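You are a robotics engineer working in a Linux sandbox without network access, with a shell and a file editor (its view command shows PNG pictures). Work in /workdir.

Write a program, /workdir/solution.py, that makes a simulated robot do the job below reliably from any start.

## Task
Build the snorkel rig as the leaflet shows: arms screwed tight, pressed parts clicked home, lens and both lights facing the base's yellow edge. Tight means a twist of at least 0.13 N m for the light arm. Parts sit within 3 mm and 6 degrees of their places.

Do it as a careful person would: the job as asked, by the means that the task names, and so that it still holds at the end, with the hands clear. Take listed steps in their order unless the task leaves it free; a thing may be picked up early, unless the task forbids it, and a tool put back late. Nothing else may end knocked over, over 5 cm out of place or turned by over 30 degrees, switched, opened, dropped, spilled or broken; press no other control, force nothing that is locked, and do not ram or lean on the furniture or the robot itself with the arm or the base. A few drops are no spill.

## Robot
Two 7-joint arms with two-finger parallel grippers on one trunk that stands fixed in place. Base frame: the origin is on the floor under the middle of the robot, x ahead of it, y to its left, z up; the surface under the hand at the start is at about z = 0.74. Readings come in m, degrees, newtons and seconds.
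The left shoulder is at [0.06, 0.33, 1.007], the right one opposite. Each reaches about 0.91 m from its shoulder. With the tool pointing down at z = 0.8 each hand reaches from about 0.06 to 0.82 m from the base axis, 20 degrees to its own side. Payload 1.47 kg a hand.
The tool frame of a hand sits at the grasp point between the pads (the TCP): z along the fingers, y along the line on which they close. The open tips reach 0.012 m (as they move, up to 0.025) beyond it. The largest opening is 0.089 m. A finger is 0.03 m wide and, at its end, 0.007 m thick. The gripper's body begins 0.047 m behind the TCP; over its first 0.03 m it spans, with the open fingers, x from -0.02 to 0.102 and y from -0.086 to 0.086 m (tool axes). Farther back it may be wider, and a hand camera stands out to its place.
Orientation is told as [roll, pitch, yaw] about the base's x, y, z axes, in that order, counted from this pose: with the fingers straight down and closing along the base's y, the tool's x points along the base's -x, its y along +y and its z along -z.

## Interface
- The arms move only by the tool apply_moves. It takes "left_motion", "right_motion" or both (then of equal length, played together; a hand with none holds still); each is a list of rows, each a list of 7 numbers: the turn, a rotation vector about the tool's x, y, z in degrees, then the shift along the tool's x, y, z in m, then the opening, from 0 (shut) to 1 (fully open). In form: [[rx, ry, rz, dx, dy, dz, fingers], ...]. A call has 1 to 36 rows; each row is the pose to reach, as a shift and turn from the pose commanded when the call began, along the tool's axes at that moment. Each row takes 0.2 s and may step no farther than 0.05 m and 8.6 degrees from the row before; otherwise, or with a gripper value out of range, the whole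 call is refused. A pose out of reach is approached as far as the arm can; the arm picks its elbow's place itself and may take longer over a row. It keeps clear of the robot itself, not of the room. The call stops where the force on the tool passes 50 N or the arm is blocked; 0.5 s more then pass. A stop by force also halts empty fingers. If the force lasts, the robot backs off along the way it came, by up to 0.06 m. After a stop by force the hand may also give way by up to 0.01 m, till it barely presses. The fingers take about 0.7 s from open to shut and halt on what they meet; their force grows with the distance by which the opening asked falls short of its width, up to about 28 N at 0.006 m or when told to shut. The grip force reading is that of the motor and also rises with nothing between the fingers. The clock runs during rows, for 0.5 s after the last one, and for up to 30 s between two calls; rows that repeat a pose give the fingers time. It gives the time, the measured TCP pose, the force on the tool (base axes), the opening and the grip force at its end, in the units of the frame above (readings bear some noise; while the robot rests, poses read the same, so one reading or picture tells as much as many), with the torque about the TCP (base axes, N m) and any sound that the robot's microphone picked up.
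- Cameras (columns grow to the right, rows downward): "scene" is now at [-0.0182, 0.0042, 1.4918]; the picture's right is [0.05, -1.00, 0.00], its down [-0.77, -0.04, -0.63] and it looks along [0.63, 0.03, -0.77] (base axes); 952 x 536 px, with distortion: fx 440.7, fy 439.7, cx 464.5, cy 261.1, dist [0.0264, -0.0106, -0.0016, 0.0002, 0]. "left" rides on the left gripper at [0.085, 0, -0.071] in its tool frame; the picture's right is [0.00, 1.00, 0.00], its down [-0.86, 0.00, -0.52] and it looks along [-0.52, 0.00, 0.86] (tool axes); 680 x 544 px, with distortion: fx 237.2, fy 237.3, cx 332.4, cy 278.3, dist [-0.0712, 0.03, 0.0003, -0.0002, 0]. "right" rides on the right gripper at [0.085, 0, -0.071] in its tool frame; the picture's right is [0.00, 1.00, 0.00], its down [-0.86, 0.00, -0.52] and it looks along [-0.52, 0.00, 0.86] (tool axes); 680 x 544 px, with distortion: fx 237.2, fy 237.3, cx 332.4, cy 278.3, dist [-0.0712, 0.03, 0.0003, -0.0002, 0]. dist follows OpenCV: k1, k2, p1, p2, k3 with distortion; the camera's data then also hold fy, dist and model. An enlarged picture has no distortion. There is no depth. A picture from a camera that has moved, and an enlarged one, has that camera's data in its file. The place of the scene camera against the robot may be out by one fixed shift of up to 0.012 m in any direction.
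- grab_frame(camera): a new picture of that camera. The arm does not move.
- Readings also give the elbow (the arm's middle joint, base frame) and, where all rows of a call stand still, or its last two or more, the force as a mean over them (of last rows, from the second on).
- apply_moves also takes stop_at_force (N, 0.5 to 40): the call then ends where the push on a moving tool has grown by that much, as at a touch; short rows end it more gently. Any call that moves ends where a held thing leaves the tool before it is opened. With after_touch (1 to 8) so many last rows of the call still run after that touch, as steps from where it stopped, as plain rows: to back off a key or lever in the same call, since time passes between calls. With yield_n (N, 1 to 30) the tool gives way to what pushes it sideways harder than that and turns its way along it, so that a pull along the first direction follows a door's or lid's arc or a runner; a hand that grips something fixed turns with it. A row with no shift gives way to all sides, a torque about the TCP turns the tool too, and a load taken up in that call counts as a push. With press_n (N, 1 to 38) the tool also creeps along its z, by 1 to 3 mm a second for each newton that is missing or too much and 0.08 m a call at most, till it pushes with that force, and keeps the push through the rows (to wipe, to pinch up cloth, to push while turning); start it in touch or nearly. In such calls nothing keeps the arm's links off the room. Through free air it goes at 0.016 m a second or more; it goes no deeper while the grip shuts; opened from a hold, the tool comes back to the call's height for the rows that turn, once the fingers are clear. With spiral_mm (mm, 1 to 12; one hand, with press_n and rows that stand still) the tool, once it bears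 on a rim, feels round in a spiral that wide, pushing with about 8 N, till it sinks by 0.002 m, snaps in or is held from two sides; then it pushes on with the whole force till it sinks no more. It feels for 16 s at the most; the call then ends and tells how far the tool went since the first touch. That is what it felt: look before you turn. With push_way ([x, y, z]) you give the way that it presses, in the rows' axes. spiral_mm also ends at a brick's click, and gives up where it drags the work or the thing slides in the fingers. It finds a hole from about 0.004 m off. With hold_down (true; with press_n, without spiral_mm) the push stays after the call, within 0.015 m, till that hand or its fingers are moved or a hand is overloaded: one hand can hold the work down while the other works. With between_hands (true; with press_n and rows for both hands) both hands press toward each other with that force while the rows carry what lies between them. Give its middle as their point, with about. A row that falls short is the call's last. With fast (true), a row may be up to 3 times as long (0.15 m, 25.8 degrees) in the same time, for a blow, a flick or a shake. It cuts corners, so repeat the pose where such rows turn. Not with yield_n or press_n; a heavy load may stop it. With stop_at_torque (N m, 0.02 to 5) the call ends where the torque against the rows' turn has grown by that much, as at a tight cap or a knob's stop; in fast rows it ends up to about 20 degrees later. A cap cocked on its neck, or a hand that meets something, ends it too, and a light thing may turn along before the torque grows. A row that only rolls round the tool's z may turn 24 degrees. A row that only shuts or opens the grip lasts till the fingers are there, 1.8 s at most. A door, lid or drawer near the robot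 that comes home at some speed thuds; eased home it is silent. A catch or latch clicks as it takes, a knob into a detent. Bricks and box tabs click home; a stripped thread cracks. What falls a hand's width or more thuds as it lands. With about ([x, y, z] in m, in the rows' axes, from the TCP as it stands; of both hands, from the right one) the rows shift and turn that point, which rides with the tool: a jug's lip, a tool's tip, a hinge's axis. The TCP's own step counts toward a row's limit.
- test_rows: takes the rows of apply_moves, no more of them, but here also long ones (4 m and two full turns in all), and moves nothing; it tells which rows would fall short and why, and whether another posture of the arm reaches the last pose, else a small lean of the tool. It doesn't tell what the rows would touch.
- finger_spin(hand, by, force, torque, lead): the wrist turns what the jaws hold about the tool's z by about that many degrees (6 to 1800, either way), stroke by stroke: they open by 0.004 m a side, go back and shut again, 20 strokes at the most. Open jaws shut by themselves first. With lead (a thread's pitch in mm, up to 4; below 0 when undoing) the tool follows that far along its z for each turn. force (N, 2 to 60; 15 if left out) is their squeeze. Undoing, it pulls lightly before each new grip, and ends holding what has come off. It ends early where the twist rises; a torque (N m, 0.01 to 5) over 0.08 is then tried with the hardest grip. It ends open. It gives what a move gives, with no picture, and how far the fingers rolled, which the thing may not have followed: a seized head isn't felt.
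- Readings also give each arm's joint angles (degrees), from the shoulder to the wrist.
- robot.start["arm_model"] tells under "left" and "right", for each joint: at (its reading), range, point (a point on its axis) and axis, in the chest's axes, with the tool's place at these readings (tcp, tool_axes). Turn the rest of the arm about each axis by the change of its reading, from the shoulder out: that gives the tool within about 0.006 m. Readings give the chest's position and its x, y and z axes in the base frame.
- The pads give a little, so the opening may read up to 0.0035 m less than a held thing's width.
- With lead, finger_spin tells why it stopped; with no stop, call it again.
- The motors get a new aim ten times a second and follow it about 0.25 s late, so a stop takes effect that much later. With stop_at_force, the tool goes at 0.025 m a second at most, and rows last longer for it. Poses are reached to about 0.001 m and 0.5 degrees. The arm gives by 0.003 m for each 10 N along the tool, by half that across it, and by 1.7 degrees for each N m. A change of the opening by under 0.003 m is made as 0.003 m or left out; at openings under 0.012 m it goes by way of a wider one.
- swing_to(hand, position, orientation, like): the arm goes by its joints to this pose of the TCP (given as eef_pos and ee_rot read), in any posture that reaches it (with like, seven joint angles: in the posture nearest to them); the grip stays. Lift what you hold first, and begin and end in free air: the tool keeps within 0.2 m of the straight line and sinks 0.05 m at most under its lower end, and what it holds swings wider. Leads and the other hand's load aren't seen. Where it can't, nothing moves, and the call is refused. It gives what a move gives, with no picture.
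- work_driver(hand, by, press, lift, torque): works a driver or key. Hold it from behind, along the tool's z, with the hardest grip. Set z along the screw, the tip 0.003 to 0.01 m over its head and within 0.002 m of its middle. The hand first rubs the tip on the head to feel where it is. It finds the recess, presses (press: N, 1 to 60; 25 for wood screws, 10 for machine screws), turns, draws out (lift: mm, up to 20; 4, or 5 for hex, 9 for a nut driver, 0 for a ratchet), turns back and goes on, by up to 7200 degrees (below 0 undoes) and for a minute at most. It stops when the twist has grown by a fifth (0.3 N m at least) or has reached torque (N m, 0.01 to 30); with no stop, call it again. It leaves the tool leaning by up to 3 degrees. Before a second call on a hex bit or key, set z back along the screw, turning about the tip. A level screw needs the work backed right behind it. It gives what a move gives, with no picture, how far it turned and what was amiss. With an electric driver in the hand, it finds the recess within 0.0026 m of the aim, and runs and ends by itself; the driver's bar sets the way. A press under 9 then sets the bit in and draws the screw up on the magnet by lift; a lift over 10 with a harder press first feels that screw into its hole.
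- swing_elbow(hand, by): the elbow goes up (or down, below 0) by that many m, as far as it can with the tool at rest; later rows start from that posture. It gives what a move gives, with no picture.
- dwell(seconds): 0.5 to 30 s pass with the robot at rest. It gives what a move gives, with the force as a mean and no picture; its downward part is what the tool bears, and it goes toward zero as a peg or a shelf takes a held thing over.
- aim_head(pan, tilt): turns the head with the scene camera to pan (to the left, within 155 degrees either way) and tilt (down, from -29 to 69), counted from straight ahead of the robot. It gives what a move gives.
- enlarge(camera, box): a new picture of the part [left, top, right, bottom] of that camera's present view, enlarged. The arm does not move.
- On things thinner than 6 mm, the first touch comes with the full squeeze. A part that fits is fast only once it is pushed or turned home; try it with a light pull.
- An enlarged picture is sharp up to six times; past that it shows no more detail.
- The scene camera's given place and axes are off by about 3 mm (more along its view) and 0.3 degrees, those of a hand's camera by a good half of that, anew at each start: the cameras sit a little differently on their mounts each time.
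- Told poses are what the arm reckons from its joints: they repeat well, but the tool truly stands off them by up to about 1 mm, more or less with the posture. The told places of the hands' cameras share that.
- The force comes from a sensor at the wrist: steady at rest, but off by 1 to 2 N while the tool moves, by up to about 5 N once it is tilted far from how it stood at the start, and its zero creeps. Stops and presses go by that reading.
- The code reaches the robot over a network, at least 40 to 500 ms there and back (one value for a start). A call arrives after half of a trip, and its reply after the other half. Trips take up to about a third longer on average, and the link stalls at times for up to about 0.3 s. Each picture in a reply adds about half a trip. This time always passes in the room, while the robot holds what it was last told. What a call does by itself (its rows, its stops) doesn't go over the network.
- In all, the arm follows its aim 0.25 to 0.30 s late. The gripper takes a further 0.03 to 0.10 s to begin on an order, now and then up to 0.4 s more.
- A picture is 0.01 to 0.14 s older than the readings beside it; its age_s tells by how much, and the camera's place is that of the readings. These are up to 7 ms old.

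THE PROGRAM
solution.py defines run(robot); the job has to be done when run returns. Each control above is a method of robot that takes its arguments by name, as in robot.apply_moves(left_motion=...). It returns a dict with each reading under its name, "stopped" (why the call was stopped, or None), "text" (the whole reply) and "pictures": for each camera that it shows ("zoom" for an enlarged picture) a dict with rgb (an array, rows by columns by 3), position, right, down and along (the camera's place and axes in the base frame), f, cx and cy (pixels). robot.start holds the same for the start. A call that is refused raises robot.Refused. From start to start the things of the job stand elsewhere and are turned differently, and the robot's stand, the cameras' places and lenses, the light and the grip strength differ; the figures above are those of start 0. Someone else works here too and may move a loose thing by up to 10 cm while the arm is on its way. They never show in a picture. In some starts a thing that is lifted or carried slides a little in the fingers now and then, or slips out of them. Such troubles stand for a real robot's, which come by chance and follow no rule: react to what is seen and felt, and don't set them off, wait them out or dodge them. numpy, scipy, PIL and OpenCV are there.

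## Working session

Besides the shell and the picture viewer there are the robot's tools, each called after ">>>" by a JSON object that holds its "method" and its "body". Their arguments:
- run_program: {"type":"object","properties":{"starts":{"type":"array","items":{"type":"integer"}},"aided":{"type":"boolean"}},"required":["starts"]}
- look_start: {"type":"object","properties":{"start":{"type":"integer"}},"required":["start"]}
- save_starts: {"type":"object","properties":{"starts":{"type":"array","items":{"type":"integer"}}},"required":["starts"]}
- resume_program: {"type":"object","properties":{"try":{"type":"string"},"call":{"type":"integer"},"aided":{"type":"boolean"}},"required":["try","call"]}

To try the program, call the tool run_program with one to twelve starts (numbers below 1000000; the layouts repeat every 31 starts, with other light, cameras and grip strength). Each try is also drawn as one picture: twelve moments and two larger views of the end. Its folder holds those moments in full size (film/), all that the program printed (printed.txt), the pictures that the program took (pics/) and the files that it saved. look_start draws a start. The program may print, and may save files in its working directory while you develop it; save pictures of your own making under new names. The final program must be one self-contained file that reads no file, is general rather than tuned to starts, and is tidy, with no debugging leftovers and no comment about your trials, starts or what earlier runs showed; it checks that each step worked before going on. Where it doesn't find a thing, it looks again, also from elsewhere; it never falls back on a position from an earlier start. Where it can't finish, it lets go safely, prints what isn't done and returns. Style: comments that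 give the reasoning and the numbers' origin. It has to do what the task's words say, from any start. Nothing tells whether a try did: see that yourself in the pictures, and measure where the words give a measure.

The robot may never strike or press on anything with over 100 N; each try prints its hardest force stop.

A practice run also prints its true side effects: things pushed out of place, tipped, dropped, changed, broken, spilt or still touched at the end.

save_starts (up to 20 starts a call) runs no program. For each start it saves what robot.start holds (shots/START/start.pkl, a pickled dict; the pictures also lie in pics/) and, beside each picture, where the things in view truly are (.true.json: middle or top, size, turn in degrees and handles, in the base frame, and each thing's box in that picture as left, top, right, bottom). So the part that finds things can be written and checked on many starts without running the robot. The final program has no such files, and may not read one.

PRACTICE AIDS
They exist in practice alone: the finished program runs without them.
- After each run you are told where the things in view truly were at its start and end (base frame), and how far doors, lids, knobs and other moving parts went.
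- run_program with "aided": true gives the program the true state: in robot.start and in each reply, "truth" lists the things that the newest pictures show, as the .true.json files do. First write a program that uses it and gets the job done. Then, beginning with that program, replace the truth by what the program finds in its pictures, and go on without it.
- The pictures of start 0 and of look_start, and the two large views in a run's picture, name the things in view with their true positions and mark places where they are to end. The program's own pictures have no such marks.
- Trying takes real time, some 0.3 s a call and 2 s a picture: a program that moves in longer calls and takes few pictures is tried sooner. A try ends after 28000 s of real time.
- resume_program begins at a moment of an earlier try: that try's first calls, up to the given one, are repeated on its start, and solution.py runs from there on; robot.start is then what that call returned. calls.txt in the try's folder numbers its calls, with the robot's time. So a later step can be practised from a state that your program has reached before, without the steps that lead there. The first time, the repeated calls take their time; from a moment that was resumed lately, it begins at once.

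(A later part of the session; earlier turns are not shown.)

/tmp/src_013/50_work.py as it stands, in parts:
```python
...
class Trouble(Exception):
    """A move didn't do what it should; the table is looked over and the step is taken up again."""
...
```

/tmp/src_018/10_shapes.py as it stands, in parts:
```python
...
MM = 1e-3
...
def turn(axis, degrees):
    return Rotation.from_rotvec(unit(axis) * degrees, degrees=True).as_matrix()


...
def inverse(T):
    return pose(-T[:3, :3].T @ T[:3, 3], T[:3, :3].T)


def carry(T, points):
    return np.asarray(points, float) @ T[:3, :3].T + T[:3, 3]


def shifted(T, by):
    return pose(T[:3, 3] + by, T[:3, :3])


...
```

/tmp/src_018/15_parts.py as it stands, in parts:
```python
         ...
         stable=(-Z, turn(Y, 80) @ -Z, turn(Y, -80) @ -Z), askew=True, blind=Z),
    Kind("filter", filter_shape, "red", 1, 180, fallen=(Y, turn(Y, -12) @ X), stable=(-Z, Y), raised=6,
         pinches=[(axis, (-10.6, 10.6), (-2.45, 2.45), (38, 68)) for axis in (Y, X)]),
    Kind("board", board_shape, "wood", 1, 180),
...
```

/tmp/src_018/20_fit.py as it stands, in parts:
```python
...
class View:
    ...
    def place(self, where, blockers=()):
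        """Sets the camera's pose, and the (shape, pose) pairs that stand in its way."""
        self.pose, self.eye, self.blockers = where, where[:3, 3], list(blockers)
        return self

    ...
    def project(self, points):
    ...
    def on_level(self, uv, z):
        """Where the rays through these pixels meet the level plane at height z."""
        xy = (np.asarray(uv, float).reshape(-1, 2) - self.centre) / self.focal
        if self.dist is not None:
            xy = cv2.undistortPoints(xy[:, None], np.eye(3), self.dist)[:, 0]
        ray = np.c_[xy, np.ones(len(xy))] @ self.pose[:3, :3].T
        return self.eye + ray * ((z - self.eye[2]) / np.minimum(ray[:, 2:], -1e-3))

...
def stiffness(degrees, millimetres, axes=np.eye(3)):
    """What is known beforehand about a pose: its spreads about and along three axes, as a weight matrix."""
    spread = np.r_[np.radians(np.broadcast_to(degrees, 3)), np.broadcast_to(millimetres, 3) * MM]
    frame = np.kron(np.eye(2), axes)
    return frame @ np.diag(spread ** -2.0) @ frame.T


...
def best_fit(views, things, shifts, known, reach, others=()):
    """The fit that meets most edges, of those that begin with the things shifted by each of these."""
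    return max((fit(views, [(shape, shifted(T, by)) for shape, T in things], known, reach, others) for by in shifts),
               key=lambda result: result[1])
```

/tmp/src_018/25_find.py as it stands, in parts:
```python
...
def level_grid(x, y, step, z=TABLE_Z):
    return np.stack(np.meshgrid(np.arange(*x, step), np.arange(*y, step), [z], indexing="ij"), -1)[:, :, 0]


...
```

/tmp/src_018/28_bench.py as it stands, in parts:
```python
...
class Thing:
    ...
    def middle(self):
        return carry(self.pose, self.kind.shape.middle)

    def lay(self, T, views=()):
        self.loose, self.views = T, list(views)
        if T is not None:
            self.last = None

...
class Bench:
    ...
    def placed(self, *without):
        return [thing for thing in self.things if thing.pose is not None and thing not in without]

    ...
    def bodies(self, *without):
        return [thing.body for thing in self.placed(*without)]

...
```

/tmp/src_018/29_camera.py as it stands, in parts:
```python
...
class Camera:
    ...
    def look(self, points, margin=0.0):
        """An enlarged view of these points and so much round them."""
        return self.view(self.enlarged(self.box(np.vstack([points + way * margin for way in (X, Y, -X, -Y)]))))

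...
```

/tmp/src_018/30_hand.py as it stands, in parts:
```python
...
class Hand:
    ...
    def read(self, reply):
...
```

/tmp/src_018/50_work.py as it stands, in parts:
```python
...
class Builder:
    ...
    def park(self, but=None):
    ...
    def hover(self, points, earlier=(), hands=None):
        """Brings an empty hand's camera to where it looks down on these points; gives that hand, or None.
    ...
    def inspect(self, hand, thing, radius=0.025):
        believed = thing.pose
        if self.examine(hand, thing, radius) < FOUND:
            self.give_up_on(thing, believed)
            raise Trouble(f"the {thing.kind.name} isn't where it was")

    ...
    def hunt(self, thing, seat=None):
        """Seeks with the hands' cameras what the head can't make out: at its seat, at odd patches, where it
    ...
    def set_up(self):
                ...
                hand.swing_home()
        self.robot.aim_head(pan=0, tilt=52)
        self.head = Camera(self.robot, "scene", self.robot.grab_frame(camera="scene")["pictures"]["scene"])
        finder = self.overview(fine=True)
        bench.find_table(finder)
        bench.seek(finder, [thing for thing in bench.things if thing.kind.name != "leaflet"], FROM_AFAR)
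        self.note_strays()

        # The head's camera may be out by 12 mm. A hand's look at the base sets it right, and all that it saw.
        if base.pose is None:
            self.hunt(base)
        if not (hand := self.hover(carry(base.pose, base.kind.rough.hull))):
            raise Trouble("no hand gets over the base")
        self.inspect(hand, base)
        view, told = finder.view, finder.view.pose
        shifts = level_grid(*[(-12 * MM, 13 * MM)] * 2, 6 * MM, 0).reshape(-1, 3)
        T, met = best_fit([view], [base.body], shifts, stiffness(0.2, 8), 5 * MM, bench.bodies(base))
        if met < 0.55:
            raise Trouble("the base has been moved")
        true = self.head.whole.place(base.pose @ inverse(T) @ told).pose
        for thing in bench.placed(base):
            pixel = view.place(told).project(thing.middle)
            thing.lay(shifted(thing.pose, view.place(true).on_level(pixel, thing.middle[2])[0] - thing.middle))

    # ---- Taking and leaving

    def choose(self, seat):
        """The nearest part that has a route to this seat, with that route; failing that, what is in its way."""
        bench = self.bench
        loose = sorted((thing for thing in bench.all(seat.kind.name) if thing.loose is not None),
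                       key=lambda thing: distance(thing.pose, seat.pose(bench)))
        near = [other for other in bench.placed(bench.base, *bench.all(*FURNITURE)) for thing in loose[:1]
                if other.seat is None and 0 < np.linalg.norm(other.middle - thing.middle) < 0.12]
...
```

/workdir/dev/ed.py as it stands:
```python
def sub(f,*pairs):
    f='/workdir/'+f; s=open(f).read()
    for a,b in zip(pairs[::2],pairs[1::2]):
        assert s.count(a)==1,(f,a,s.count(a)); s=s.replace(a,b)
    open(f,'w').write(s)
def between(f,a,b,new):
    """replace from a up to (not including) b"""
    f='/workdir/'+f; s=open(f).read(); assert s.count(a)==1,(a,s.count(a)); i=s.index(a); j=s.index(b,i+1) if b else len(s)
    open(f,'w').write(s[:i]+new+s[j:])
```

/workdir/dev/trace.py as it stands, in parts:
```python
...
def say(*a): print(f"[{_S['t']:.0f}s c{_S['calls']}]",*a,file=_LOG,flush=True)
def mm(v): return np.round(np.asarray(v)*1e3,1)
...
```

```bash
cd /workdir && cat > /tmp/e.py <<'EOF'
exec(open('/workdir/dev/ed.py').read())
sub('src/15_parts.py', '''fallen=(Y, turn(Y, -12) @ X), stable=(-Z, Y), raised=6,
         pinches=[(axis, (-10.6, 10.6), (-2.45, 2.45), (38, 68)) for axis in (Y, X)]),''',
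'''fallen=(Y, X, turn(Y, -12) @ X), stable=(-Z, Y), raised=6,
         pinches=[(axis, (-10.6, 10.6), (-2.45, 2.45), (38, 68)) for axis in (Y, X)]
         + [(Y, (-17.5, 17.5), (-2.55, 2.55), (0, 35))]),''')
between('src/50_work.py', "        # The head's camera may be out by 12 mm.", "    # ---- Taking and leaving", '''        # The head's camera may be out by 12 mm and 0.3 degrees, or 24 mm on the table. A hand's look at the
        # base sets it right, and all that it saw.
        if base.pose is None:
            self.hunt(base)
        if not (hand := self.hover(carry(base.pose, base.kind.rough.hull))):
            raise Trouble("no hand gets over the base")
        self.inspect(hand, base, 0.035)
        self.park()
        view = self.head.look(carry(base.pose, base.kind.rough.hull), 0.03)
        shifts = level_grid(*[(-24 * MM, 25 * MM)] * 2, 6 * MM, 0).reshape(-1, 3)
        T, met = best_fit([view], [base.body], shifts, stiffness(0.2, 8), 5 * MM, bench.bodies(base))
        if met < 0.4:
            raise Trouble("the base has been moved")
        told, true = view.pose, self.head.whole.place(base.pose @ inverse(T) @ view.pose).pose
        for thing in bench.placed(base):
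            pixel = view.place(told).project(thing.middle)
            thing.lay(shifted(thing.pose, view.place(true).on_level(pixel, thing.middle[2])[0] - thing.middle))
        return met

''')
EOF
python3 /tmp/e.py; sed -n '/def set_up/,/Taking and leaving/p' src/50_work.py; cat dev/t_route.py; cat dev/trace.py
```

```text
    def set_up(self):
        """Clears the head's view, learns where everything is, and sets the three cameras right."""
        bench, base = self.bench, self.bench.base
        for hand in self.hands:
            if self.head is None:
                hand.camera.calibrate()
                hand.move(shifted(hand.aim, UP * max(0.0, 1.05 - hand.aim[2, 3])))
                hand.swing_home()
        self.robot.aim_head(pan=0, tilt=52)
        self.head = Camera(self.robot, "scene", self.robot.grab_frame(camera="scene")["pictures"]["scene"])
        finder = self.overview(fine=True)
        bench.find_table(finder)
        bench.seek(finder, [thing for thing in bench.things if thing.kind.name != "leaflet"], FROM_AFAR)
        self.note_strays()

        # The head's camera may be out by 12 mm and 0.3 degrees, or 24 mm on the table. A hand's look at the
        # base sets it right, and all that it saw.
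        if base.pose is None:
            self.hunt(base)
        if not (hand := self.hover(carry(base.pose, base.kind.rough.hull))):
            raise Trouble("no hand gets over the base")
        self.inspect(hand, base, 0.035)
        self.park()
        view = self.head.look(carry(base.pose, base.kind.rough.hull), 0.03)
        shifts = level_grid(*[(-24 * MM, 25 * MM)] * 2, 6 * MM, 0).reshape(-1, 3)
        T, met = best_fit([view], [base.body], shifts, stiffness(0.2, 8), 5 * MM, bench.bodies(base))
        if met < 0.4:
            raise Trouble("the base has been moved")
        told, true = view.pose, self.head.whole.place(base.pose @ inverse(T) @ view.pose).pose
        for thing in bench.placed(base):
            pixel = view.place(told).project(thing.middle)
            thing.lay(shifted(thing.pose, view.place(true).on_level(pixel, thing.middle[2])[0] - thing.middle))
        return met

    # ---- Taking and leaving
exec(open('/workdir/dev/cases.py').read())
class Fake:
    def __init__(s,d): s.start=d
r=Fake(pickle.load(open('shots/0/start.pkl','rb'))); hands=[Hand(r,'left'),Hand(r,'right')]
_ch=Route.chain
def ch(s,*a): s.links=_ch(s,*a); return s.links
Route.chain=ch
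b=load_case(f'runs/{sys.argv[1]}/cases/001_survey.pkl')['bench']; done=set(); rng=np.random.default_rng(int(sys.argv[2])); only=sys.argv[3:]
for seat in leaflet_seats():
    th=[t for t in b.all(seat.kind.name) if t.seat is None][0]; k=th.kind; th.loose=None
    if k.name not in done and (not only or k.name in only):
        done.add(k.name); spots=b.free_spots(count=12)
        for R0 in k.usual[:3]+k.fallen:
            out=[]
            for spot in (spots[0],spots[-1]):
                th.lay(k.lying(turn(UP,rng.uniform(0,360))@R0,*spot)); t0=time.time(); R=Route(b,hands,th,seat)
                out.append(f'{time.time()-t0:4.1f}s '+(' '.join(f"{hands[h].name[0]}{lean_of(R.poses[p]@R.tools[g]@pose(rotation=HANGING)):.0f}"+(f'd{1e3*R.firmness[g]:.0f}w{R.widths[g]*1e3:.0f}' if i%2==0 else '|') for i,(p,h,g) in enumerate(R.links)) if R.found else 'NONE'))
            print(f'{k.name:9s}',(-R0[2]).round(1),' ;; '.join(out),flush=True)
    th.loose=None; th.seat=seat.place; seat.thing=th
# ---- dev tracing (never part of the final file)
import pickle as _pk, time as _tm, traceback as _tb, os as _os
from PIL import Image as _Im, ImageDraw as _Dr
_LOG=open('log.txt','w'); _S=dict(t=0,n=0,calls=0,b=None,v=0); _os.makedirs('ov',exist_ok=True); _os.makedirs('cases',exist_ok=True)
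np.set_printoptions(suppress=True,linewidth=250)
def say(*a): print(f"[{_S['t']:.0f}s c{_S['calls']}]",*a,file=_LOG,flush=True)
def mm(v): return np.round(np.asarray(v)*1e3,1)
def fp(T): return 'None' if T is None else f"{mm(T[:3,3])}y{yaw_of(T):.1f}l{lean_of(T):.1f}"
def ft(T): y,l=yaw_and_lean(T); return f"{mm(T[:3,3]).round().astype(int)}y{y:.0f}l{np.round(l).astype(int)}"
def fd(A,B,about=None): d=offset_from(A,B,B[:3,3] if about is None else about); return f"d{mm(d[3:])}r{np.degrees(d[:3]).round(1)}"
_NAMES={'rig base':'base','white dive camera':'camera','anti-fog cartridge':'cartridge','dive filter':'filter','bridge bar':'bar','blue grip':'grip','orange float':'float','dive housing':'housing','housing lid':'lid','bubble level':'level','light arm':'arm','dive light':'light'}
class _Robot:
    def __init__(s,r): s._r=r
    def __getattr__(s,k):
        f=getattr(s._r,k)
        if k in('start','Refused'): return f
        def g(**kw):
            _S['calls']+=1
            try: r=f(**kw)
            except s._r.Refused as x: say('REFUSED',k,str(x)[:200]); raise
            _S['text']=r.get('text',''); _S['t']=r.get('clock',_S['t']) or _S['t']
            if 'truth' in r: _S['truth']=r['truth']
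            if k in('apply_moves','finger_spin','swing_to','dwell'):
                h=kw.get('hand') or ('left' if 'left_motion' in kw else 'right'); o={a:b for a,b in kw.items() if not a.endswith('_motion') and a not in('position','orientation','like','hand','push_way','stop_at_force')}
                extra={a:b for a,b in r.items() if not a.startswith(('left','right','chest','head','truth','pictures','text','clock','stopped'))}
                st=r['stopped']; st='FORCE' if st and 'as much as was asked' in st and k=='apply_moves' else st
                if o or (st and st!='FORCE') or extra or k=='finger_spin' or _S.get('tool') is not None:
                    at=fd(pose(r[h+'_eef_pos'],_S['tool'][:3,:3]),_S['tool']).split('r')[0] if _S.get('tool') is not None else mm(r[h+'_eef_pos'])
                    say(f"   {k[:5]} {h[0]} {o or ''} {at} F{r[h+'_wrist_force']} Tz{r[h+'_wrist_torque'][2]} w{r[h+'_opening']*1e3:.1f} {st or ''} {extra or ''}")
            return r
        return g
def _draw(view,things,tag,zone=None):
    im=_Im.fromarray((view.rgb*1.4).clip(0,255).astype('uint8')); d=_Dr.Draw(im)
    for i,(s,T) in enumerate(things):
        p,a,w,o=view.edges_of(s,T,[*things[:i],*things[i+1:]])
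        for (u,v),oo in zip(view.project(p),o): d.rectangle([u,v,u+1,v+1] if view.size[0]<900 else [u,v,u,v],fill=(0,255,255) if oo.any() else (255,0,255))
    _S['n']+=1; d.text((4,16),f"{_S['n']} {tag}",fill=(255,255,0)); im.save(f"ov/{_S['n']:03d}_{tag}.jpg",quality=88); return f"#{_S['n']}"
def _pv(v): return dict(png=cv2.imencode('.png',v.rgb)[1],pose=v.pose,f=v.focal[1],c=v.centre)
def _case(tag,b,hand,views,**k):
    _pk.dump(dict(tag=tag,views=[_pv(v) for v in views],things=[(t.kind.name,t.loose,t.seat) for t in b.things],rim=b.rim,truth=_S.get('truth',[]),
        hand=hand and dict(name=hand.name,aim=hand.aim,pose=hand.pose,opening=hand.opening,hold=hand.hold,held=hand.held and b.things.index(hand.held),width=hand.width,rgb=hand.camera.table_rgb,on_tool=hand.camera.on_tool),**k),open(f"cases/{_S['n']:03d}_{tag}.pkl",'wb'))
def _wrap(cls,name,before=None,after=None):
    if not hasattr(cls,name): return
    f=getattr(cls,name)
    def g(self,*a,**k):
        c=before(self,*a) if before else None; err=r=None
        try: r=f(self,*a,**k); return r
        except Trouble as e: err=e; raise
        except Exception as e:
            if name in('fill','set_up','park'): say('EXC',_tb.format_exc()[-700:]); print('EXC',repr(e)[:100])
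            err=e; raise
        finally:
            try: after and after(self,c,r,err,*a)
            except Exception: say('trace error',_tb.format_exc()[-300:])
    setattr(cls,name,g)
def _truth_err(kind,T):
    c=[t for t in _S.get('truth',[]) if _NAMES.get(t['name'])==kind.name]
    if not c or T is None: return ''
    h=carry(T,kind.shape.hull); m=(h.min(0)+h.max(0))/2 if _S.get('bbox') else carry(T,kind.shape.middle); t=min(c,key=lambda t:np.linalg.norm(m-t['centre']))
    return f"err{mm(m-t['centre'])}"+(f"y{wrapped(yaw_of(T)-t['yaw'],kind.period):.0f}" if kind.period and t['tilt']<20 else '')+f"t{t['tilt']}/{lean_of(T):.0f}" if np.linalg.norm(m-t['centre'])<.04 else ''
_sc=Finder.score
def _score(s,kind,T,*a):
    r=_sc(s,kind,T,*a); _S['sc'].append((r[0],T,s.view,r[1])); return r
Finder.score=_score; _S['sc']=[]
_fit=fit
def fit(views,things,known,reach=3*MM,others=(),prior=None,zone=None):
    r=_fit(views,things,known,reach,others,prior,zone); _S['fit']=(views,things,prior,r); _S['mets'].append(r[1]); return r
_S['mets']=[]
def _reset(x=None): _S['sc']=[]; _S['mets']=[]; return x
def _a_pin(s,c,r,e,finder,thing,radius):
    k,T=thing.kind,thing.pose; h=_S['hand']
    say('LOW inspect' if r<.62 else 'inspect',k.name,h.name[0],fp(T) if radius>.02 else '',fd(T,c,carry(c,k.shape.middle)),round(r,2),f'n{len(thing.views)}',_truth_err(k,T),_draw(finder.view,[(k.shape,T)],'in_'+k.name))
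    _case('in_'+k.name,s,h,[finder.view],index=s.things.index(thing),before=c,T=T)
def _a_hold(s,c,r,e,hand,*a):
    k=hand.held.kind; T=hand.aim@hand.hold; sc=[x[0] for x in _S['sc']]; vs=_S['fit'][0]
    say('SLID hold' if r else 'hold',k.name,f'w{hand.opening*1e3:.1f}',fd(hand.hold,c,np.array([0,0,.019])),np.round([sc[0],max(sc[1:])] if len(sc)>1 else sc,2),_truth_err(k,T),e or '',_draw(vs[0],[(k.shape,T)],'hold_'+k.name))
    _case('hold_'+k.name,s.bench,hand,vs,before=c)
def _a_rig(s,c,r,e,vs,others):
    b=s.bench; m=_S['mets']; say('LOW rig' if max(m)<.5 else 'rig',fd(b.base.pose,c),f'met{max(m):.2f}/{len(m)}',_truth_err(b.base.kind,b.base.pose),e or '',_draw(vs[0],[b.base.body,*b.riders(b.base,b.base.pose),*others],'rig')); _S['wide']=vs
def _a_sight(s,c,r,e,hand,seat):
    if e: return
    vs,th,nom,(T,met)=_S['fit']; rc=seat.receiver.thing if seat.receiver else s.bench.base
    say('LOW mouth' if met<.45 else 'mouth',rc.kind.name,fd(T,nom,seat.zone(s.bench)[0].mean(0)),f'met{met:.2f}',*[_draw(v,[(rc.kind.shape,T),(hand.held.kind.shape,hand.aim@hand.hold)]+s.bench.bodies(rc),'mouth_'+seat.kind.name) for v in vs])
    _case('sight_'+seat.kind.name,s.bench,hand,_S['wide'],zone=seat.zone(s.bench),receiver=s.bench.things.index(rc))
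def _a_verify(s,c,r,e,hand,thing,seat,felt=False):
    k=thing.kind; sc,T,v,ins=_S['sc'][0]; vs=_S['fit'][0]
    if len(vs)>1: say('LOW second look',np.round([x[0] for x in _S['sc']],2),_draw(vs[0],[(k.shape,T)],'ver2_'+k.name))
    if thing.loose is not None: T=thing.loose
    say('verify' if seat.thing and sc>.5 else 'LOW verify',k.name,'seated' if seat.thing else 'loose' if thing.loose is not None else 'absent',fd(inverse(s.bench.base.pose)@T,seat.place,carry(seat.place,k.shape.middle)),np.round([sc,max(x[0] for x in _S['sc']),ins],2),_truth_err(k,T),e or '',_draw(v,[(k.shape,T)],'ver_'+k.name))
    _case('ver_'+k.name,s.bench,hand,[v],index=s.bench.things.index(thing),T=T)
def _a_route(s,c,r,e,bench,hands,thing,seat,holder=None,*a):
    L=_S.get('links')
    if holder and s.found and len(L)==1: return
    say('route' if s.found and len(L)==2 and seat else 'ROUTE',thing.kind.name,'held' if holder else '',f'{_tm.process_time()-c:.1f}s',' '.join(f"{hands[h].name[0]}{lean_of(s.poses[p]@s.tools[g]@pose(rotation=HANGING)):.0f}({s.cost[p,h,g]:.1f})d{1e3*s.firmness[g]:.0f}w{s.widths[g]*1e3:.0f}" for p,h,g in L) if s.found else 'NONE')
def _a_seek(s,c,r,e,finder,things,rounds):
    if not things or _S.get('pin'): return
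    out=[]
    for t,b in zip(things,c[1]):
        sc=finder.rating(t.kind,t.pose,s.bodies(t)) if t.pose is not None else 0
        if len(things)<8 or sc<.65: out.append(f"{t.kind.name}:{sc:.2f}"+('' if len(things)>=8 or t.pose is None else ' kept' if t.pose is b else f' {fp(t.pose)}'+('' if b is None else f' moved{distance(b,t.pose)*1e3:.0f}')+' '+_truth_err(t.kind,t.pose)))
    say('SEEK','far' if rounds is FROM_AFAR else 'near',f'{_tm.process_time()-c[0]:.0f}s',*out,_draw(finder.view,s.bodies(),'survey'))
    _case('survey',s,None,[finder.view],missing=[s.things.index(t) for t in things])
def _tool(T): _S['tool']=T
def _set(k,v): _S[k]=v
_wrap(Builder,'study',lambda s,t:say('STUDY',t.kind.name))
_wrap(Builder,'note_strays',None,lambda s,*a:s.bench.strays and say('strays',[(len(p),mm(p.mean(0)).round().tolist()) for p in s.bench.strays[:5]]))
_wrap(Builder,'examine',lambda s,h,*a:_set('hand',h))
_wrap(Bench,'pin_down',lambda s,f,t,*a:(_set('pin',1),_reset(t.pose))[1],lambda *a:(_set('pin',0),_a_pin(*a)))
_wrap(Builder,'measure_hold',lambda s,h,*a:_reset(h.hold),_a_hold)
_wrap(Builder,'locate_rig',lambda s,*a:_reset(s.bench.base.pose),_a_rig)
_wrap(Builder,'sight',None,_a_sight)
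_wrap(Builder,'verify',lambda *a:_reset(),_a_verify)
_wrap(Builder,'drive',lambda s,h,seat,level:_tool(pose((*h.aim[:2,3],level),h.aim[:3,:3])),lambda s,c,r,e,*a:(_tool(None),r is False and say('STUCK')))
_wrap(Builder,'let_go',lambda *a:_tool(None))
_wrap(Builder,'hunt',lambda s,t,*a:say('HUNT',t.kind.name))
_wrap(Builder,'fill',lambda s,seat:say('=====',seat.kind.name,mm(seat.place[:3,3]),f'cpu{_tm.process_time():.0f}'),lambda s,c,r,e,seat:(_tool(None),e and say('TROUBLE',e)))
_wrap(Builder,'travel',lambda s,*a:_S['t'],lambda s,c,r,e,h,goal,*a:say('go' if r else 'NOGO',h.name[0],ft(goal),f"{_S['t']-c:.0f}s",'' if r else f"q{h.joints.round().astype(int)} at {ft(h.pose)} {e or ''}"))
_wrap(Hand,'reaches',None,lambda s,c,r,e,*a:r or say('UNREACH',_S.get('text','')[:300]))
_wrap(Hand,'follow',None,lambda s,c,r,e,poses:r is False and say('SHORT',s.name[0],ft(s.pose),'for',ft(poses[-1]),s.joints.round().astype(int)))
_wrap(Hand,'swing_home',lambda s:(s.joints,_S['t']),lambda s,c,r,e:say('swing',s.name[0],c[0].round().astype(int),s.joints.round().astype(int),f"{_S['t']-c[1]:.0f}s",e or ''))
_wrap(Builder,'set_up',None,lambda s,c,r,e:say('set up',e or '',*[t.kind.name+_truth_err(t.kind,t.pose)[3:].split(']')[0] for t in s.bench.placed() if _truth_err(t.kind,t.pose)]))
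_wrap(Route,'chain',None,lambda s,c,r,e,*a:_set('links',r))
_wrap(Route,'__init__',lambda *a:_tm.process_time(),_a_route)
_wrap(Bench,'seek',lambda s,f,things,*a:(_tm.process_time(),[t.pose for t in things]),_a_seek)
_wrap(HandCamera,'calibrate',lambda s:s.on_tool,lambda s,c,r,e,*a:say('mount',s.name,fd(s.on_tool,c),round(r,2)))
def _fk(m,q):
    T=pose((0,0,1.007)); pts=[]
    for p,ax,at,a in zip(np.array(m['point']),np.array(m['axis']),m['at'],q):
        pts.append(carry(T,p)); R=turn(ax,a-at); T=T@pose(p-R@p,R)
    return np.array(pts)
def _near(s,c,r,e,*a):
    b=_S['b']
    if b is None or b.bench.rim is None or b.bench.base.pose is None or distance(s.pose,s.home)<.03: return
    P=_fk(b.robot.start['arm_model'][s.name] if 'arm_model' in b.robot.start else None,s.joints); W=P[4]; miss=np.linalg.norm(s.wrists(s.pose)-W,axis=1).min()
    cl=b.bench.cloud(); way=P[3]-W; t=np.clip((cl-W)@way/(way@way),0,1)[:,None]; gap=np.linalg.norm(cl-W-t*way,axis=1).min()
    key=(round(miss*100),round(gap*100))
    if (miss>.03 or gap<.078) and key!=_S.get('key'): _S['key']=key; say('NEAR',s.name[0],f'wrist off {miss*1e3:.0f} gap {gap*1e3:.0f}',ft(s.pose),s.joints.round().astype(int))
_wrap(Hand,'follow',None,_near)
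_wrap(Builder,'build',lambda s:_set('b',s))
_wrap(Builder,'park',None,None)
_run=run
def run(robot):
    try: _run(_Robot(robot))
    except Exception: say('EXC',_tb.format_exc()); print('EXC',_tb.format_exc()[-200:])
    say('END',f'cpu{_tm.process_time():.0f}')
```

```bash
cd /workdir && dev/nt 018_start5 018_start11 018_start12 | cut -c1-250; cat dev/x_drop.py; cat dev/nt
```

```text
## 018_start5
21c14 SEEK far 15s housing:0.64 #1
45c17 == housing [0 0 11]
96c40 apply l SPIRAL d[-1.9 2.3 1.3] F[-0.7, -0.1, 1.2] Tz0.0 w38.1 sank
181c96 == lid [0 0 47.2]
225c123 apply r SPIRAL d[-0.6 -2.7 2.8] F[0.7, -0.1, 0.8] Tz0.01 w44.8 sank
233c131 == filter [-8 -26.6 14.4]
272c153 apply r SPIRAL d[1.7 0.3 -0.5] F[0.5, -0.5, 0.5] Tz-0.01 w4.9 sank
769c353 == float [100 0 162]
779c359 LOW inspect float l [819.6 126 740 ]y150.0l0.0 d[1.9 1.1 0 ]r[0 -0.1 0 ] 0.0 n1 #83
779c359 TROUBLE the float isn't where it was
779c359 == float [100 0 162]
784c365 SEEK far 0s float:0.94 [894.1 168.4 740 ]y0.0l0.1 err[4.2 -0.6 0 ]t0/0 #84
876c424 == light [-100 0 207.5]
893c433 NEAR l wrist off 33 gap 264 [468 157 816]y10l[-7 39] [-39 93 95 91 -56 111 -109]
900c436 NEAR l wrist off 34 gap 248 [453 154 800]y9l[-6 40] [-40 95 94 94 -57 111 -108]
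935c457 == light [100 0 207.5]
976c475 NEAR l wrist off 43 gap 304 [300 142 796]y60l[-26 15] [-83 98 86 154 -74 76 -51]
1000c488 NEAR r wrist off 64 gap 89 [272 92 816]y-120l[35 -20] [-30 81 85 149 -128 62 71]
1007c490 NEAR r wrist off 65 gap 76 [278 102 800]y-120l[34 -20] [-28 82 82 146 -131 62 73]
1052c512 END cpu187
## 018_start11
22c14 SEEK far 23s housing:0.61 #1
145c71 == camera [-8 0 14.8]
170c88 SLID hold camera w29.9 d[0.2 0 5.1]r[-0.2 0 -0.1] [0.55 0.83] err[-2 0.1 0.8]y1t0/0 #17
188c99 == lid [0 0 47.2]
244c123 apply r SPIRAL d[-0.4 0 3.1] F[-0.6, -1.6, 6.2] Tz-0.53 w44.7 {'the right tool went since the first touch': [-0.0006, -0.0005, -0.0001]}
246c124 STUCK
266c140 == filter [-8 -26.6 14.4]
314c164 apply r SPIRAL d[0.2 -1 -2.1] F[-0.1, 0.2, 0.8] Tz0.0 w4.9 sank
992c466 == light [100 0 207.5]
1054c497 NEAR r wrist off 80 gap 272 [300 -57 815]y-90l[40 0] [-71 65 77 160 -88 23 -7]
1061c499 NEAR r wrist off 87 gap 256 [302 -43 799]y-90l[40 0] [-65 66 72 156 -95 21 -1]
1104c521 END cpu196
## 018_start12
21c14 SEEK far 24s rest:0.00 camera:0.63 housing:0.59 #1
55c18 == housing [0 0 11]
93c37 TROUBLE the housing slipped out of the hand
93c37 == housing [0 0 11]
101c44 SEEK far 5s housing:0.00 #8
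101c44 HUNT housing
116c49 LOW verify housing loose d[0.1 -0.4 -2.8]r[-1.8 -1.4 1.5] [0.66 0.66 1 ] err[9.3 1.2 -5.6]y2t5/2 #9
146c69 STUCK
150c75 SLID hold housing w42.4 d[-0.1 0.2 9 ]r[0.1 0 -0.4] [0.48 0.69] err[11.3 0.6 -12.8]y2t7/0 #12
334c186 == filter [-8 -26.6 14.4]
377c209 apply r SPIRAL d[-0.3 0.6 -0.4] F[-0.4, -0.1, 0.7] Tz0.0 w4.8 sank
969c460 == light [-100 0 207.5]
992c473 TROUBLE the light slipped out of the hand
992c473 == light [-100 0 207.5]
995c479 SEEK far 1s light:0.83 [591.2 312.4 753.1]y170.4l81.9 err[-2.4 -2.5 1.2]t80/82 #111
1084c517 NEAR l wrist off 34 gap 299 [367 47 1026]y-172l[-4 30] [-31 70 109 98 -36 107 90]
1089c521 NEAR l wrist off 32 gap 285 [403 52 1010]y-173l[-3 30] [-28 71 106 92 -39 110 85]
1101c531 == light [100 0 207.5]
1125c542 NEAR l wrist off 30 gap 260 [612 458 800]y64l[-34 15] [-57 103 112 64 -75 114 -103]
1137c547 TROUBLE the light slipped out of the hand
1137c547 == light [100 0 207.5]
1143c553 SEEK far 2s light:0.80 [590.9 389.5 752.5]y-116.3l81.8 #127
1196c572 NEAR l wrist off 41 gap 113 [293 -69 804]y120l[-43 -25] [-31 52 77 149 -149 38 104]
1206c579 NEAR l wrist off 42 gap 147 [275 -36 813]y121l[-43 -25] [-41 51 82 157 -150 38 104]
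1276c609 END cpu273
# dev only: opens the jaws in mid-carry
_follow=Hand.follow; _D=dict(rng=None,done=set())
def _dropper(s,poses):
    b=_S['b']
    if _D['rng'] is None: _D['rng']=np.random.default_rng(int(abs(sum(s.robot.start['left_joint angles']))*10)+DROP_SEED)
    if s.held and len(poses)>=4 and id(s.held) not in _D['done']:
        _D['done'].add(id(s.held)); rng=_D['rng']
        if rng.random()<DROP_P.get(s.held.kind.name,DROP_P['*']):
            k=rng.integers(0,min(len(poses)-2,30)); ps=poses[:k+4]; rows=s.rows(ps)
            for r in rows[k:]: r[6]=min(1,(s.width+.008)/WIDEST)
            say('DROP',s.held.kind.name,'at',ft(poses[k]),f'{k}/{len(poses)}')
            s.read(s.robot.apply_moves(**{f'{s.name}_motion':rows})); s.aim=ps[-1]; s.play([s.aim])
    return _follow(s,poses)
Hand.follow=_dropper
#!/bin/bash
# nt RUN...: notable lines only
for r in "$@"; do echo "## $r"; W=${W:-170} /workdir/dev/lg $r | awk '/=====/{h=$0; sub(/ cpu.*/,"",h); sub(/=====/,"==",h); next} /TROUBLE|STUCK|SLID|LOW|SEEK|HUNT|NOGO|UNREACH|SHORT|NEAR|REFUSED|EXC|END|leant|blocked|spiral|thud|Error|error/{if(h){print h; h=""}; print}' | sed "s/{'press_n': [0-9], 'spiral_mm': 3}/SPIRAL/; s/it sank and bears again, or is held from two sides/sank/"; done
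```

```bash
cd /workdir && cat > /tmp/e.py <<'EOF'
exec(open('/workdir/dev/ed.py').read())
sub('src/50_work.py', "        return met\n\n    # ---- Taking", "\n    # ---- Taking")
sub('dev/trace.py', "say('set up',e or '',", "say('set up',e or '',f\"met{max(_S['mets'][-81:]):.2f}\",")
EOF
python3 /tmp/e.py; grep -n "\.top(\|def top" src/*.py; python3 dev/t_route.py 018_start3 1 filter; python3 dev/t_route.py 018_start3 2 filter; cat src/40_plan.py
```

```text
src/25_find.py:87:    def top(self, rim):
src/25_find.py:98:        odd = ((self.table < 0.5) & self.top(rim) & ~explained).astype(np.uint8)
src/25_find.py:111:        colour = self.maps[COLOUR_INDEX[kind.colour]] * self.top(rim) * cv2.erode(np.uint8(~rivals), np.ones((5, 5)))
filter    [-0. -0. -1.]  1.6s l0d8w5 l0| ;;  1.1s l0d8w5 l0|
filter    [ 0.  1. -0.]  2.1s l50d3w21 l40| l0d8w5 l0| ;;  2.2s l50d3w21 l40| l0d8w5 l0|
filter    [ 1. -0. -0.]  3.2s r40d22w5 r50| l0d8w5 l0| ;;  2.0s l40d16w5 l50| l0d8w5 l0|
filter    [ 1.  -0.   0.2]  2.0s r52d12w5 r50| l0d8w5 l0| ;;  2.0s l52d12w5 l50| l0d8w5 l0|
filter    [-0. -0. -1.]  1.8s l0d8w5 l0| ;;  1.2s l0d8w5 l0|
filter    [ 0.  1. -0.]  2.3s l50d3w21 l40| l0d8w5 l0| ;;  2.3s l50d3w21 l40| l0d8w5 l0|
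filter    [ 1. -0. -0.]  2.2s r40d16w5 r50| l0d8w5 l0| ;;  3.3s NONE
filter    [ 1.  -0.   0.2]  0.5s NONE ;;  0.1s NONE
# ----------------------------------------------------------------------------------------------
# Planning: where a hand fits, by which way it gets there, and which grasps take a part home
# ----------------------------------------------------------------------------------------------

STEEPEST = 56  # degrees of lean; beyond it the wrist comes down among the things on the table
STANDOFF = 0.06  # a hand looks at a part from this far back along its fingers
LIFT = 0.035  # clears the holders' pegs and slot, and the things' own neighbours
JAW_ROOM = 0.018  # the jaws open this much wider than a part to come over it
RELEASE = 0.009  # and this much to let it go
RELAY_COST = 4.0  # of putting a part down and taking it anew, on the scale of Hand.effort


def clearance(hand, T, width, cloud, load=None):
    """The least gap, up to 30 mm, between the cloud or the table and a hand at T with its load."""
    most = 0.03
    local = carry(inverse(T), cloud)
    near = local[(np.abs(local - (0.03, 0, -0.14)) < (0.125, 0.13, 0.2)).all(1)]
    gripper = gripper_shape(round(min(width, WIDEST) / MM))
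    gaps = [gripper.gap(near).min(initial=most), carry(T, gripper.hull)[:, 2].min() - TABLE_Z]
    # The elbow rides above the line from the shoulder, so a 75 mm sleeve round that line holds the forearm.
    for wrist in hand.wrists(T):
        way, high = hand.shoulder - wrist, cloud[cloud[:, 2] > min(wrist[2], hand.shoulder[2]) - 0.11] - wrist
        along = np.clip(high @ way / (way @ way), 0, 1)[:, None]
        gaps.append(np.linalg.norm(high - along * way, axis=1).min(initial=1.0) - 0.075)
    if load:
        shape, held = load
        local = carry(inverse(held), local)
        near = local[np.linalg.norm(local - shape.middle, axis=1) < shape.radius + most]
        gaps += [shape.gap(near).min(initial=most), carry(T @ held, shape.hull)[:, 2].min() - TABLE_Z]
    return min(gaps)


def backed(T, by):
    return T @ pose((0, 0, -by))


def find_way(hand, goal, cloud):
    """Poses, a row apart, that take a hand to the goal by the lowest way that leaves 20 mm of room.

    Failing that it is the roomiest way, and None if each would come within 4 mm of something.
    """
    start, width, load = hand.aim, hand.opening, hand.held and (hand.held.kind.rough, hand.hold)

    def via(T, z, other=None):
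        place = T[:3, 3] if other is None else other
        T = pose((*place[:2], max(z, T[2, 3])), T[:3, :3])
        for _ in range(30):
            if np.isfinite(hand.effort(T, rolls=False)):
                break
            T = shifted(T, 0.01 * unit((hand.shoulder - T[:3, 3]) * (1, 1, 0)))
        return T

    def ways():
        yield [goal]
        heights = np.arange(min(start[2, 3], goal[2, 3]) + 0.03, 1.2, 0.04)
        for z in heights:
            yield [via(start, z), goal]
            yield [via(goal, z), goal]
            yield [via(start, z), via(goal, z), goal]
        for z, x, y in itertools.product(heights[::2], (0.32, 0.45), (0.2, 0.4, 0.0)):
            yield [via(start, z), via(goal, z, (x, hand.side * y)), via(goal, z), goal]

    ends = [min(0.02, clearance(hand, T, width, cloud, load) - MM) for T in (start, goal)]
    best = (-np.inf, None)
    for corners in ways():
        worst = np.inf
        for T in hand.steps(corners, 0.015, 6.0):
            # Near either end there can be no more room than the end itself has.
            asked = min(0.02, *(room + 0.25 * distance(T, end) for room, end in zip(ends, (start, goal))))
            gap = clearance(hand, T, width, cloud, load) if np.isfinite(hand.effort(T, 0.004, False)) else -1
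            worst = min(worst, gap - asked if gap > min(asked, 4 * MM) else -np.inf)
            if worst <= best[0]:
                break
        if worst > best[0]:
            best = (worst, corners)
        if worst >= 0:
            break
    return best[1] and hand.steps(best[1])


class Route:
    """The cheapest chain of grasps that takes a part from where it is to one of its seats.

    Each link is one hand with one grasp. Between links the part rests on a free spot of the table,
    which lets it change hands, come into easy reach or be turned over by up to twice STEEPEST.
    All poses are first costed by reach alone; only those on the best chain are checked for room,
    and the chain is sought anew till all of it has been checked.

    It gives hand, grasp (the tool in the part's frame), width, start (the part's pose, spun to
    suit), end (where that grasp takes it) and final (whether that is a seat). Without a seat it
    ends on a free spot.
    """

    def __init__(self, bench, hands, thing, seat, holder=None, barred=()):
        kind = self.kind = thing.kind
        self.hands, self.seat, self.cloud = hands, seat, bench.cloud(thing)
        grasps = ([(inverse(holder.hold), holder.width, holder.firmness, 0)] if holder else []) + kind.grasps
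        self.tools, self.widths, self.firmness, self.ranks = (np.array(column) for column in zip(*grasps))
        starts = [] if holder else [thing.pose @ same for same in kind.alike]
        seats = [seat.pose(bench) @ spin for spin in kind.spins] if seat else []
        rests = [T for spot in bench.free_spots(thing) for T in kind.all_yaws(kind.stable, spot, TABLE_Z, 30)]
        groups = [[T @ spin for spin in kind.spins if abs((T @ spin)[2, 1]) < 0.1 or kind.period] for T in rests]
        self.poses = np.array([*starts, *seats, *itertools.chain(*groups)])
        self.first_seat, self.first_rest = len(starts), len(starts) + len(seats)
        self.node = np.repeat(np.arange(len(groups)), [len(group) for group in groups])
        self.cost = self.costs()
        self.checked = np.zeros(self.cost.shape, bool)
        for hand, T in barred:
            self.bar(hand, T)
        self.found = self.solve(holder)

    def costs(self):
        """cost[pose, hand, grasp] from lean, reach, the wrist's turn and the table alone."""
        cost = np.full((len(self.poses), len(self.hands), len(self.tools)), np.inf)
        p, g = np.nonzero(-self.poses[:, 2, :3] @ self.tools[:, :3, 2].T > np.cos(np.radians(STEEPEST)))
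        tools = self.poses[p] @ self.tools[g]
        tips = tools[:, 2, 3] + tools[:, 2, 2] * tip_reach(self.widths[g])
        low = tips - 0.015 * np.abs(tools[:, 2, 0]) - (self.widths[g] / 2 + 0.012) * np.abs(tools[:, 2, 1])
        seated = (p >= self.first_seat) & (p < self.first_rest)
        lean = np.degrees(np.arccos(np.clip(-tools[:, 2, 2], -1, 1)))
        easy = self.seat.lean if self.seat else 1
        # The hand's camera stands out so far that it is the first to meet the table on that side.
        low = np.minimum(low, tools[:, 2] @ (0.114, 0, -0.055, 1))
        # A shallow grip lets a part swivel; a leaning hand is worse at a seat than over the table.
        own = 0.008 / self.firmness[g] + 0.5 * self.ranks[g] + (lean / np.where(seated, easy, 45)) ** 2
        # A part that lies off the table rests on something, be it known or not; the tips keep to half its height.
        floors = np.array([carry(T, self.kind.shape.hull)[:, 2].min() for T in self.poses[:self.first_seat]] + [TABLE_Z])
        floor = (TABLE_Z + np.maximum(floors[np.minimum(p, self.first_seat)], TABLE_Z)) / 2
        own[(low < floor + 1.2 * MM) | seated & ((lean > 1.8 * easy + 3) | (self.firmness[g] < 5 * MM))] = np.inf
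        raised = tools.copy()
        raised[:, 2, 3] += np.where(seated, self.seat.travel + 0.02 if self.seat else 0, LIFT)
        for h, hand in enumerate(self.hands):
            cost[p, h, g] = own + np.max([hand.effort(T) for T in (tools, raised, backed(tools, STANDOFF))], 0)
        return cost

    def bar(self, hand, T):
        """Rules out tool poses close to one that failed."""
        tools = self.poses[:, None] @ self.tools
        close = (np.linalg.norm(tools[..., :3, 3] - T[:3, 3], axis=-1) < 0.03) \
            & ((tools[..., :3, :3] * T[:3, :3]).sum((-1, -2)) > 1 + 2 * np.cos(np.radians(22)))
        self.cost[:, self.hands.index(hand)][close] = np.inf

    def crowding(self, p, h, g):
        """What it costs that a hand has little room at this pose; infinite if it has none."""
        hand, part, width = self.hands[h], self.poses[p], self.widths[g]
        T = part @ self.tools[g]
        own = carry(part, self.kind.cloud)
        if clearance(hand, T, width + RELEASE, own) < 0.5 * MM:
            return np.inf
        if self.first_seat <= p < self.first_rest:
            tests = [(T, width), (T, width + RELEASE), (backed(T, 0.03), width + RELEASE),
                     (shifted(T, self.seat.travel / 2 * UP), width)]
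            least, ample = 1.2 * MM, 1.2 * MM
        else:
            if p >= self.first_rest and self.kind.rough.gap(carry(inverse(part), self.cloud)).min() < 0.02:
                return np.inf
            tests = [(backed(T, by), width + JAW_ROOM) for by in (0, 0.025, STANDOFF)] + [(shifted(T, LIFT * UP), width)]
            least, ample = 1.2 * MM, 8 * MM
        gap = np.inf
        for T, opening in tests:
            gap = min(gap, clearance(hand, T, opening, self.cloud))
            if gap < least:
                return np.inf
        return 1.5 * max(0.0, 1 - gap / ample)

    def chain(self, holder):
        """The best chain by the present costs, as (pose, hand, grasp) numbers for each taking and leaving."""
        starts, seats, rests = np.split(self.cost, [self.first_seat, self.first_rest])
        bounds = np.flatnonzero(np.diff(self.node, prepend=-1))
        nodes = np.minimum.reduceat(rests, bounds) if len(rests) else rests
        taking = starts.min(0, initial=np.inf)
        if holder:
            taking[self.hands.index(holder), 0] = 0.0
        # leaving[k]: the cost from holding the part in some grasp on, with k more rests on the way.
        leaving, onward = [seats.min(0, initial=np.inf)], [None]
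        for k in range(4):
            onward.append(RELAY_COST + (nodes + leaving[k]).min((1, 2)) if self.seat or k else np.zeros(len(nodes)))
            leaving.append((nodes + onward[-1][:, None, None]).min(0, initial=np.inf))
            totals = [(taking + cost).min() for cost in leaving]
            if min(totals) < RELAY_COST * (k + 2):
                break
        k = int(np.argmin(totals))
        if not np.isfinite(totals[k]):
            return None
        h, g = np.unravel_index((taking + leaving[k]).argmin(), taking.shape)
        links = [] if holder else [(starts[:, h, g].argmin(), h, g)]
        while k > 0:
            node = (nodes[:, h, g] + onward[k]).argmin()
            rows = self.first_rest + np.flatnonzero(self.node == node)
            links.append((rows[self.cost[rows, h, g].argmin()], h, g))
            k -= 1
            if not self.seat and k == 0:
                return links
            h, g = np.unravel_index((nodes[node] + leaving[k]).argmin(), taking.shape)
            links.append((rows[self.cost[rows, h, g].argmin()], h, g))
        return [*links, (self.first_seat + seats[:, h, g].argmin(), h, g)]

    def solve(self, holder):
        while links := self.chain(holder):
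            unchecked = [link for link in links if not self.checked[link]]
            for link in unchecked:
                self.cost[link] += self.crowding(*link)
                self.checked[link] = True
            if not unchecked:
                p, h, g = links[0 if holder else 1]
                self.hand, self.grasp = self.hands[h], self.tools[g]
                self.width, self.firm = self.widths[g], self.firmness[g]
                self.start, self.end, self.final = self.poses[links[0][0]], self.poses[p], p < self.first_rest
                return True
        return False
```

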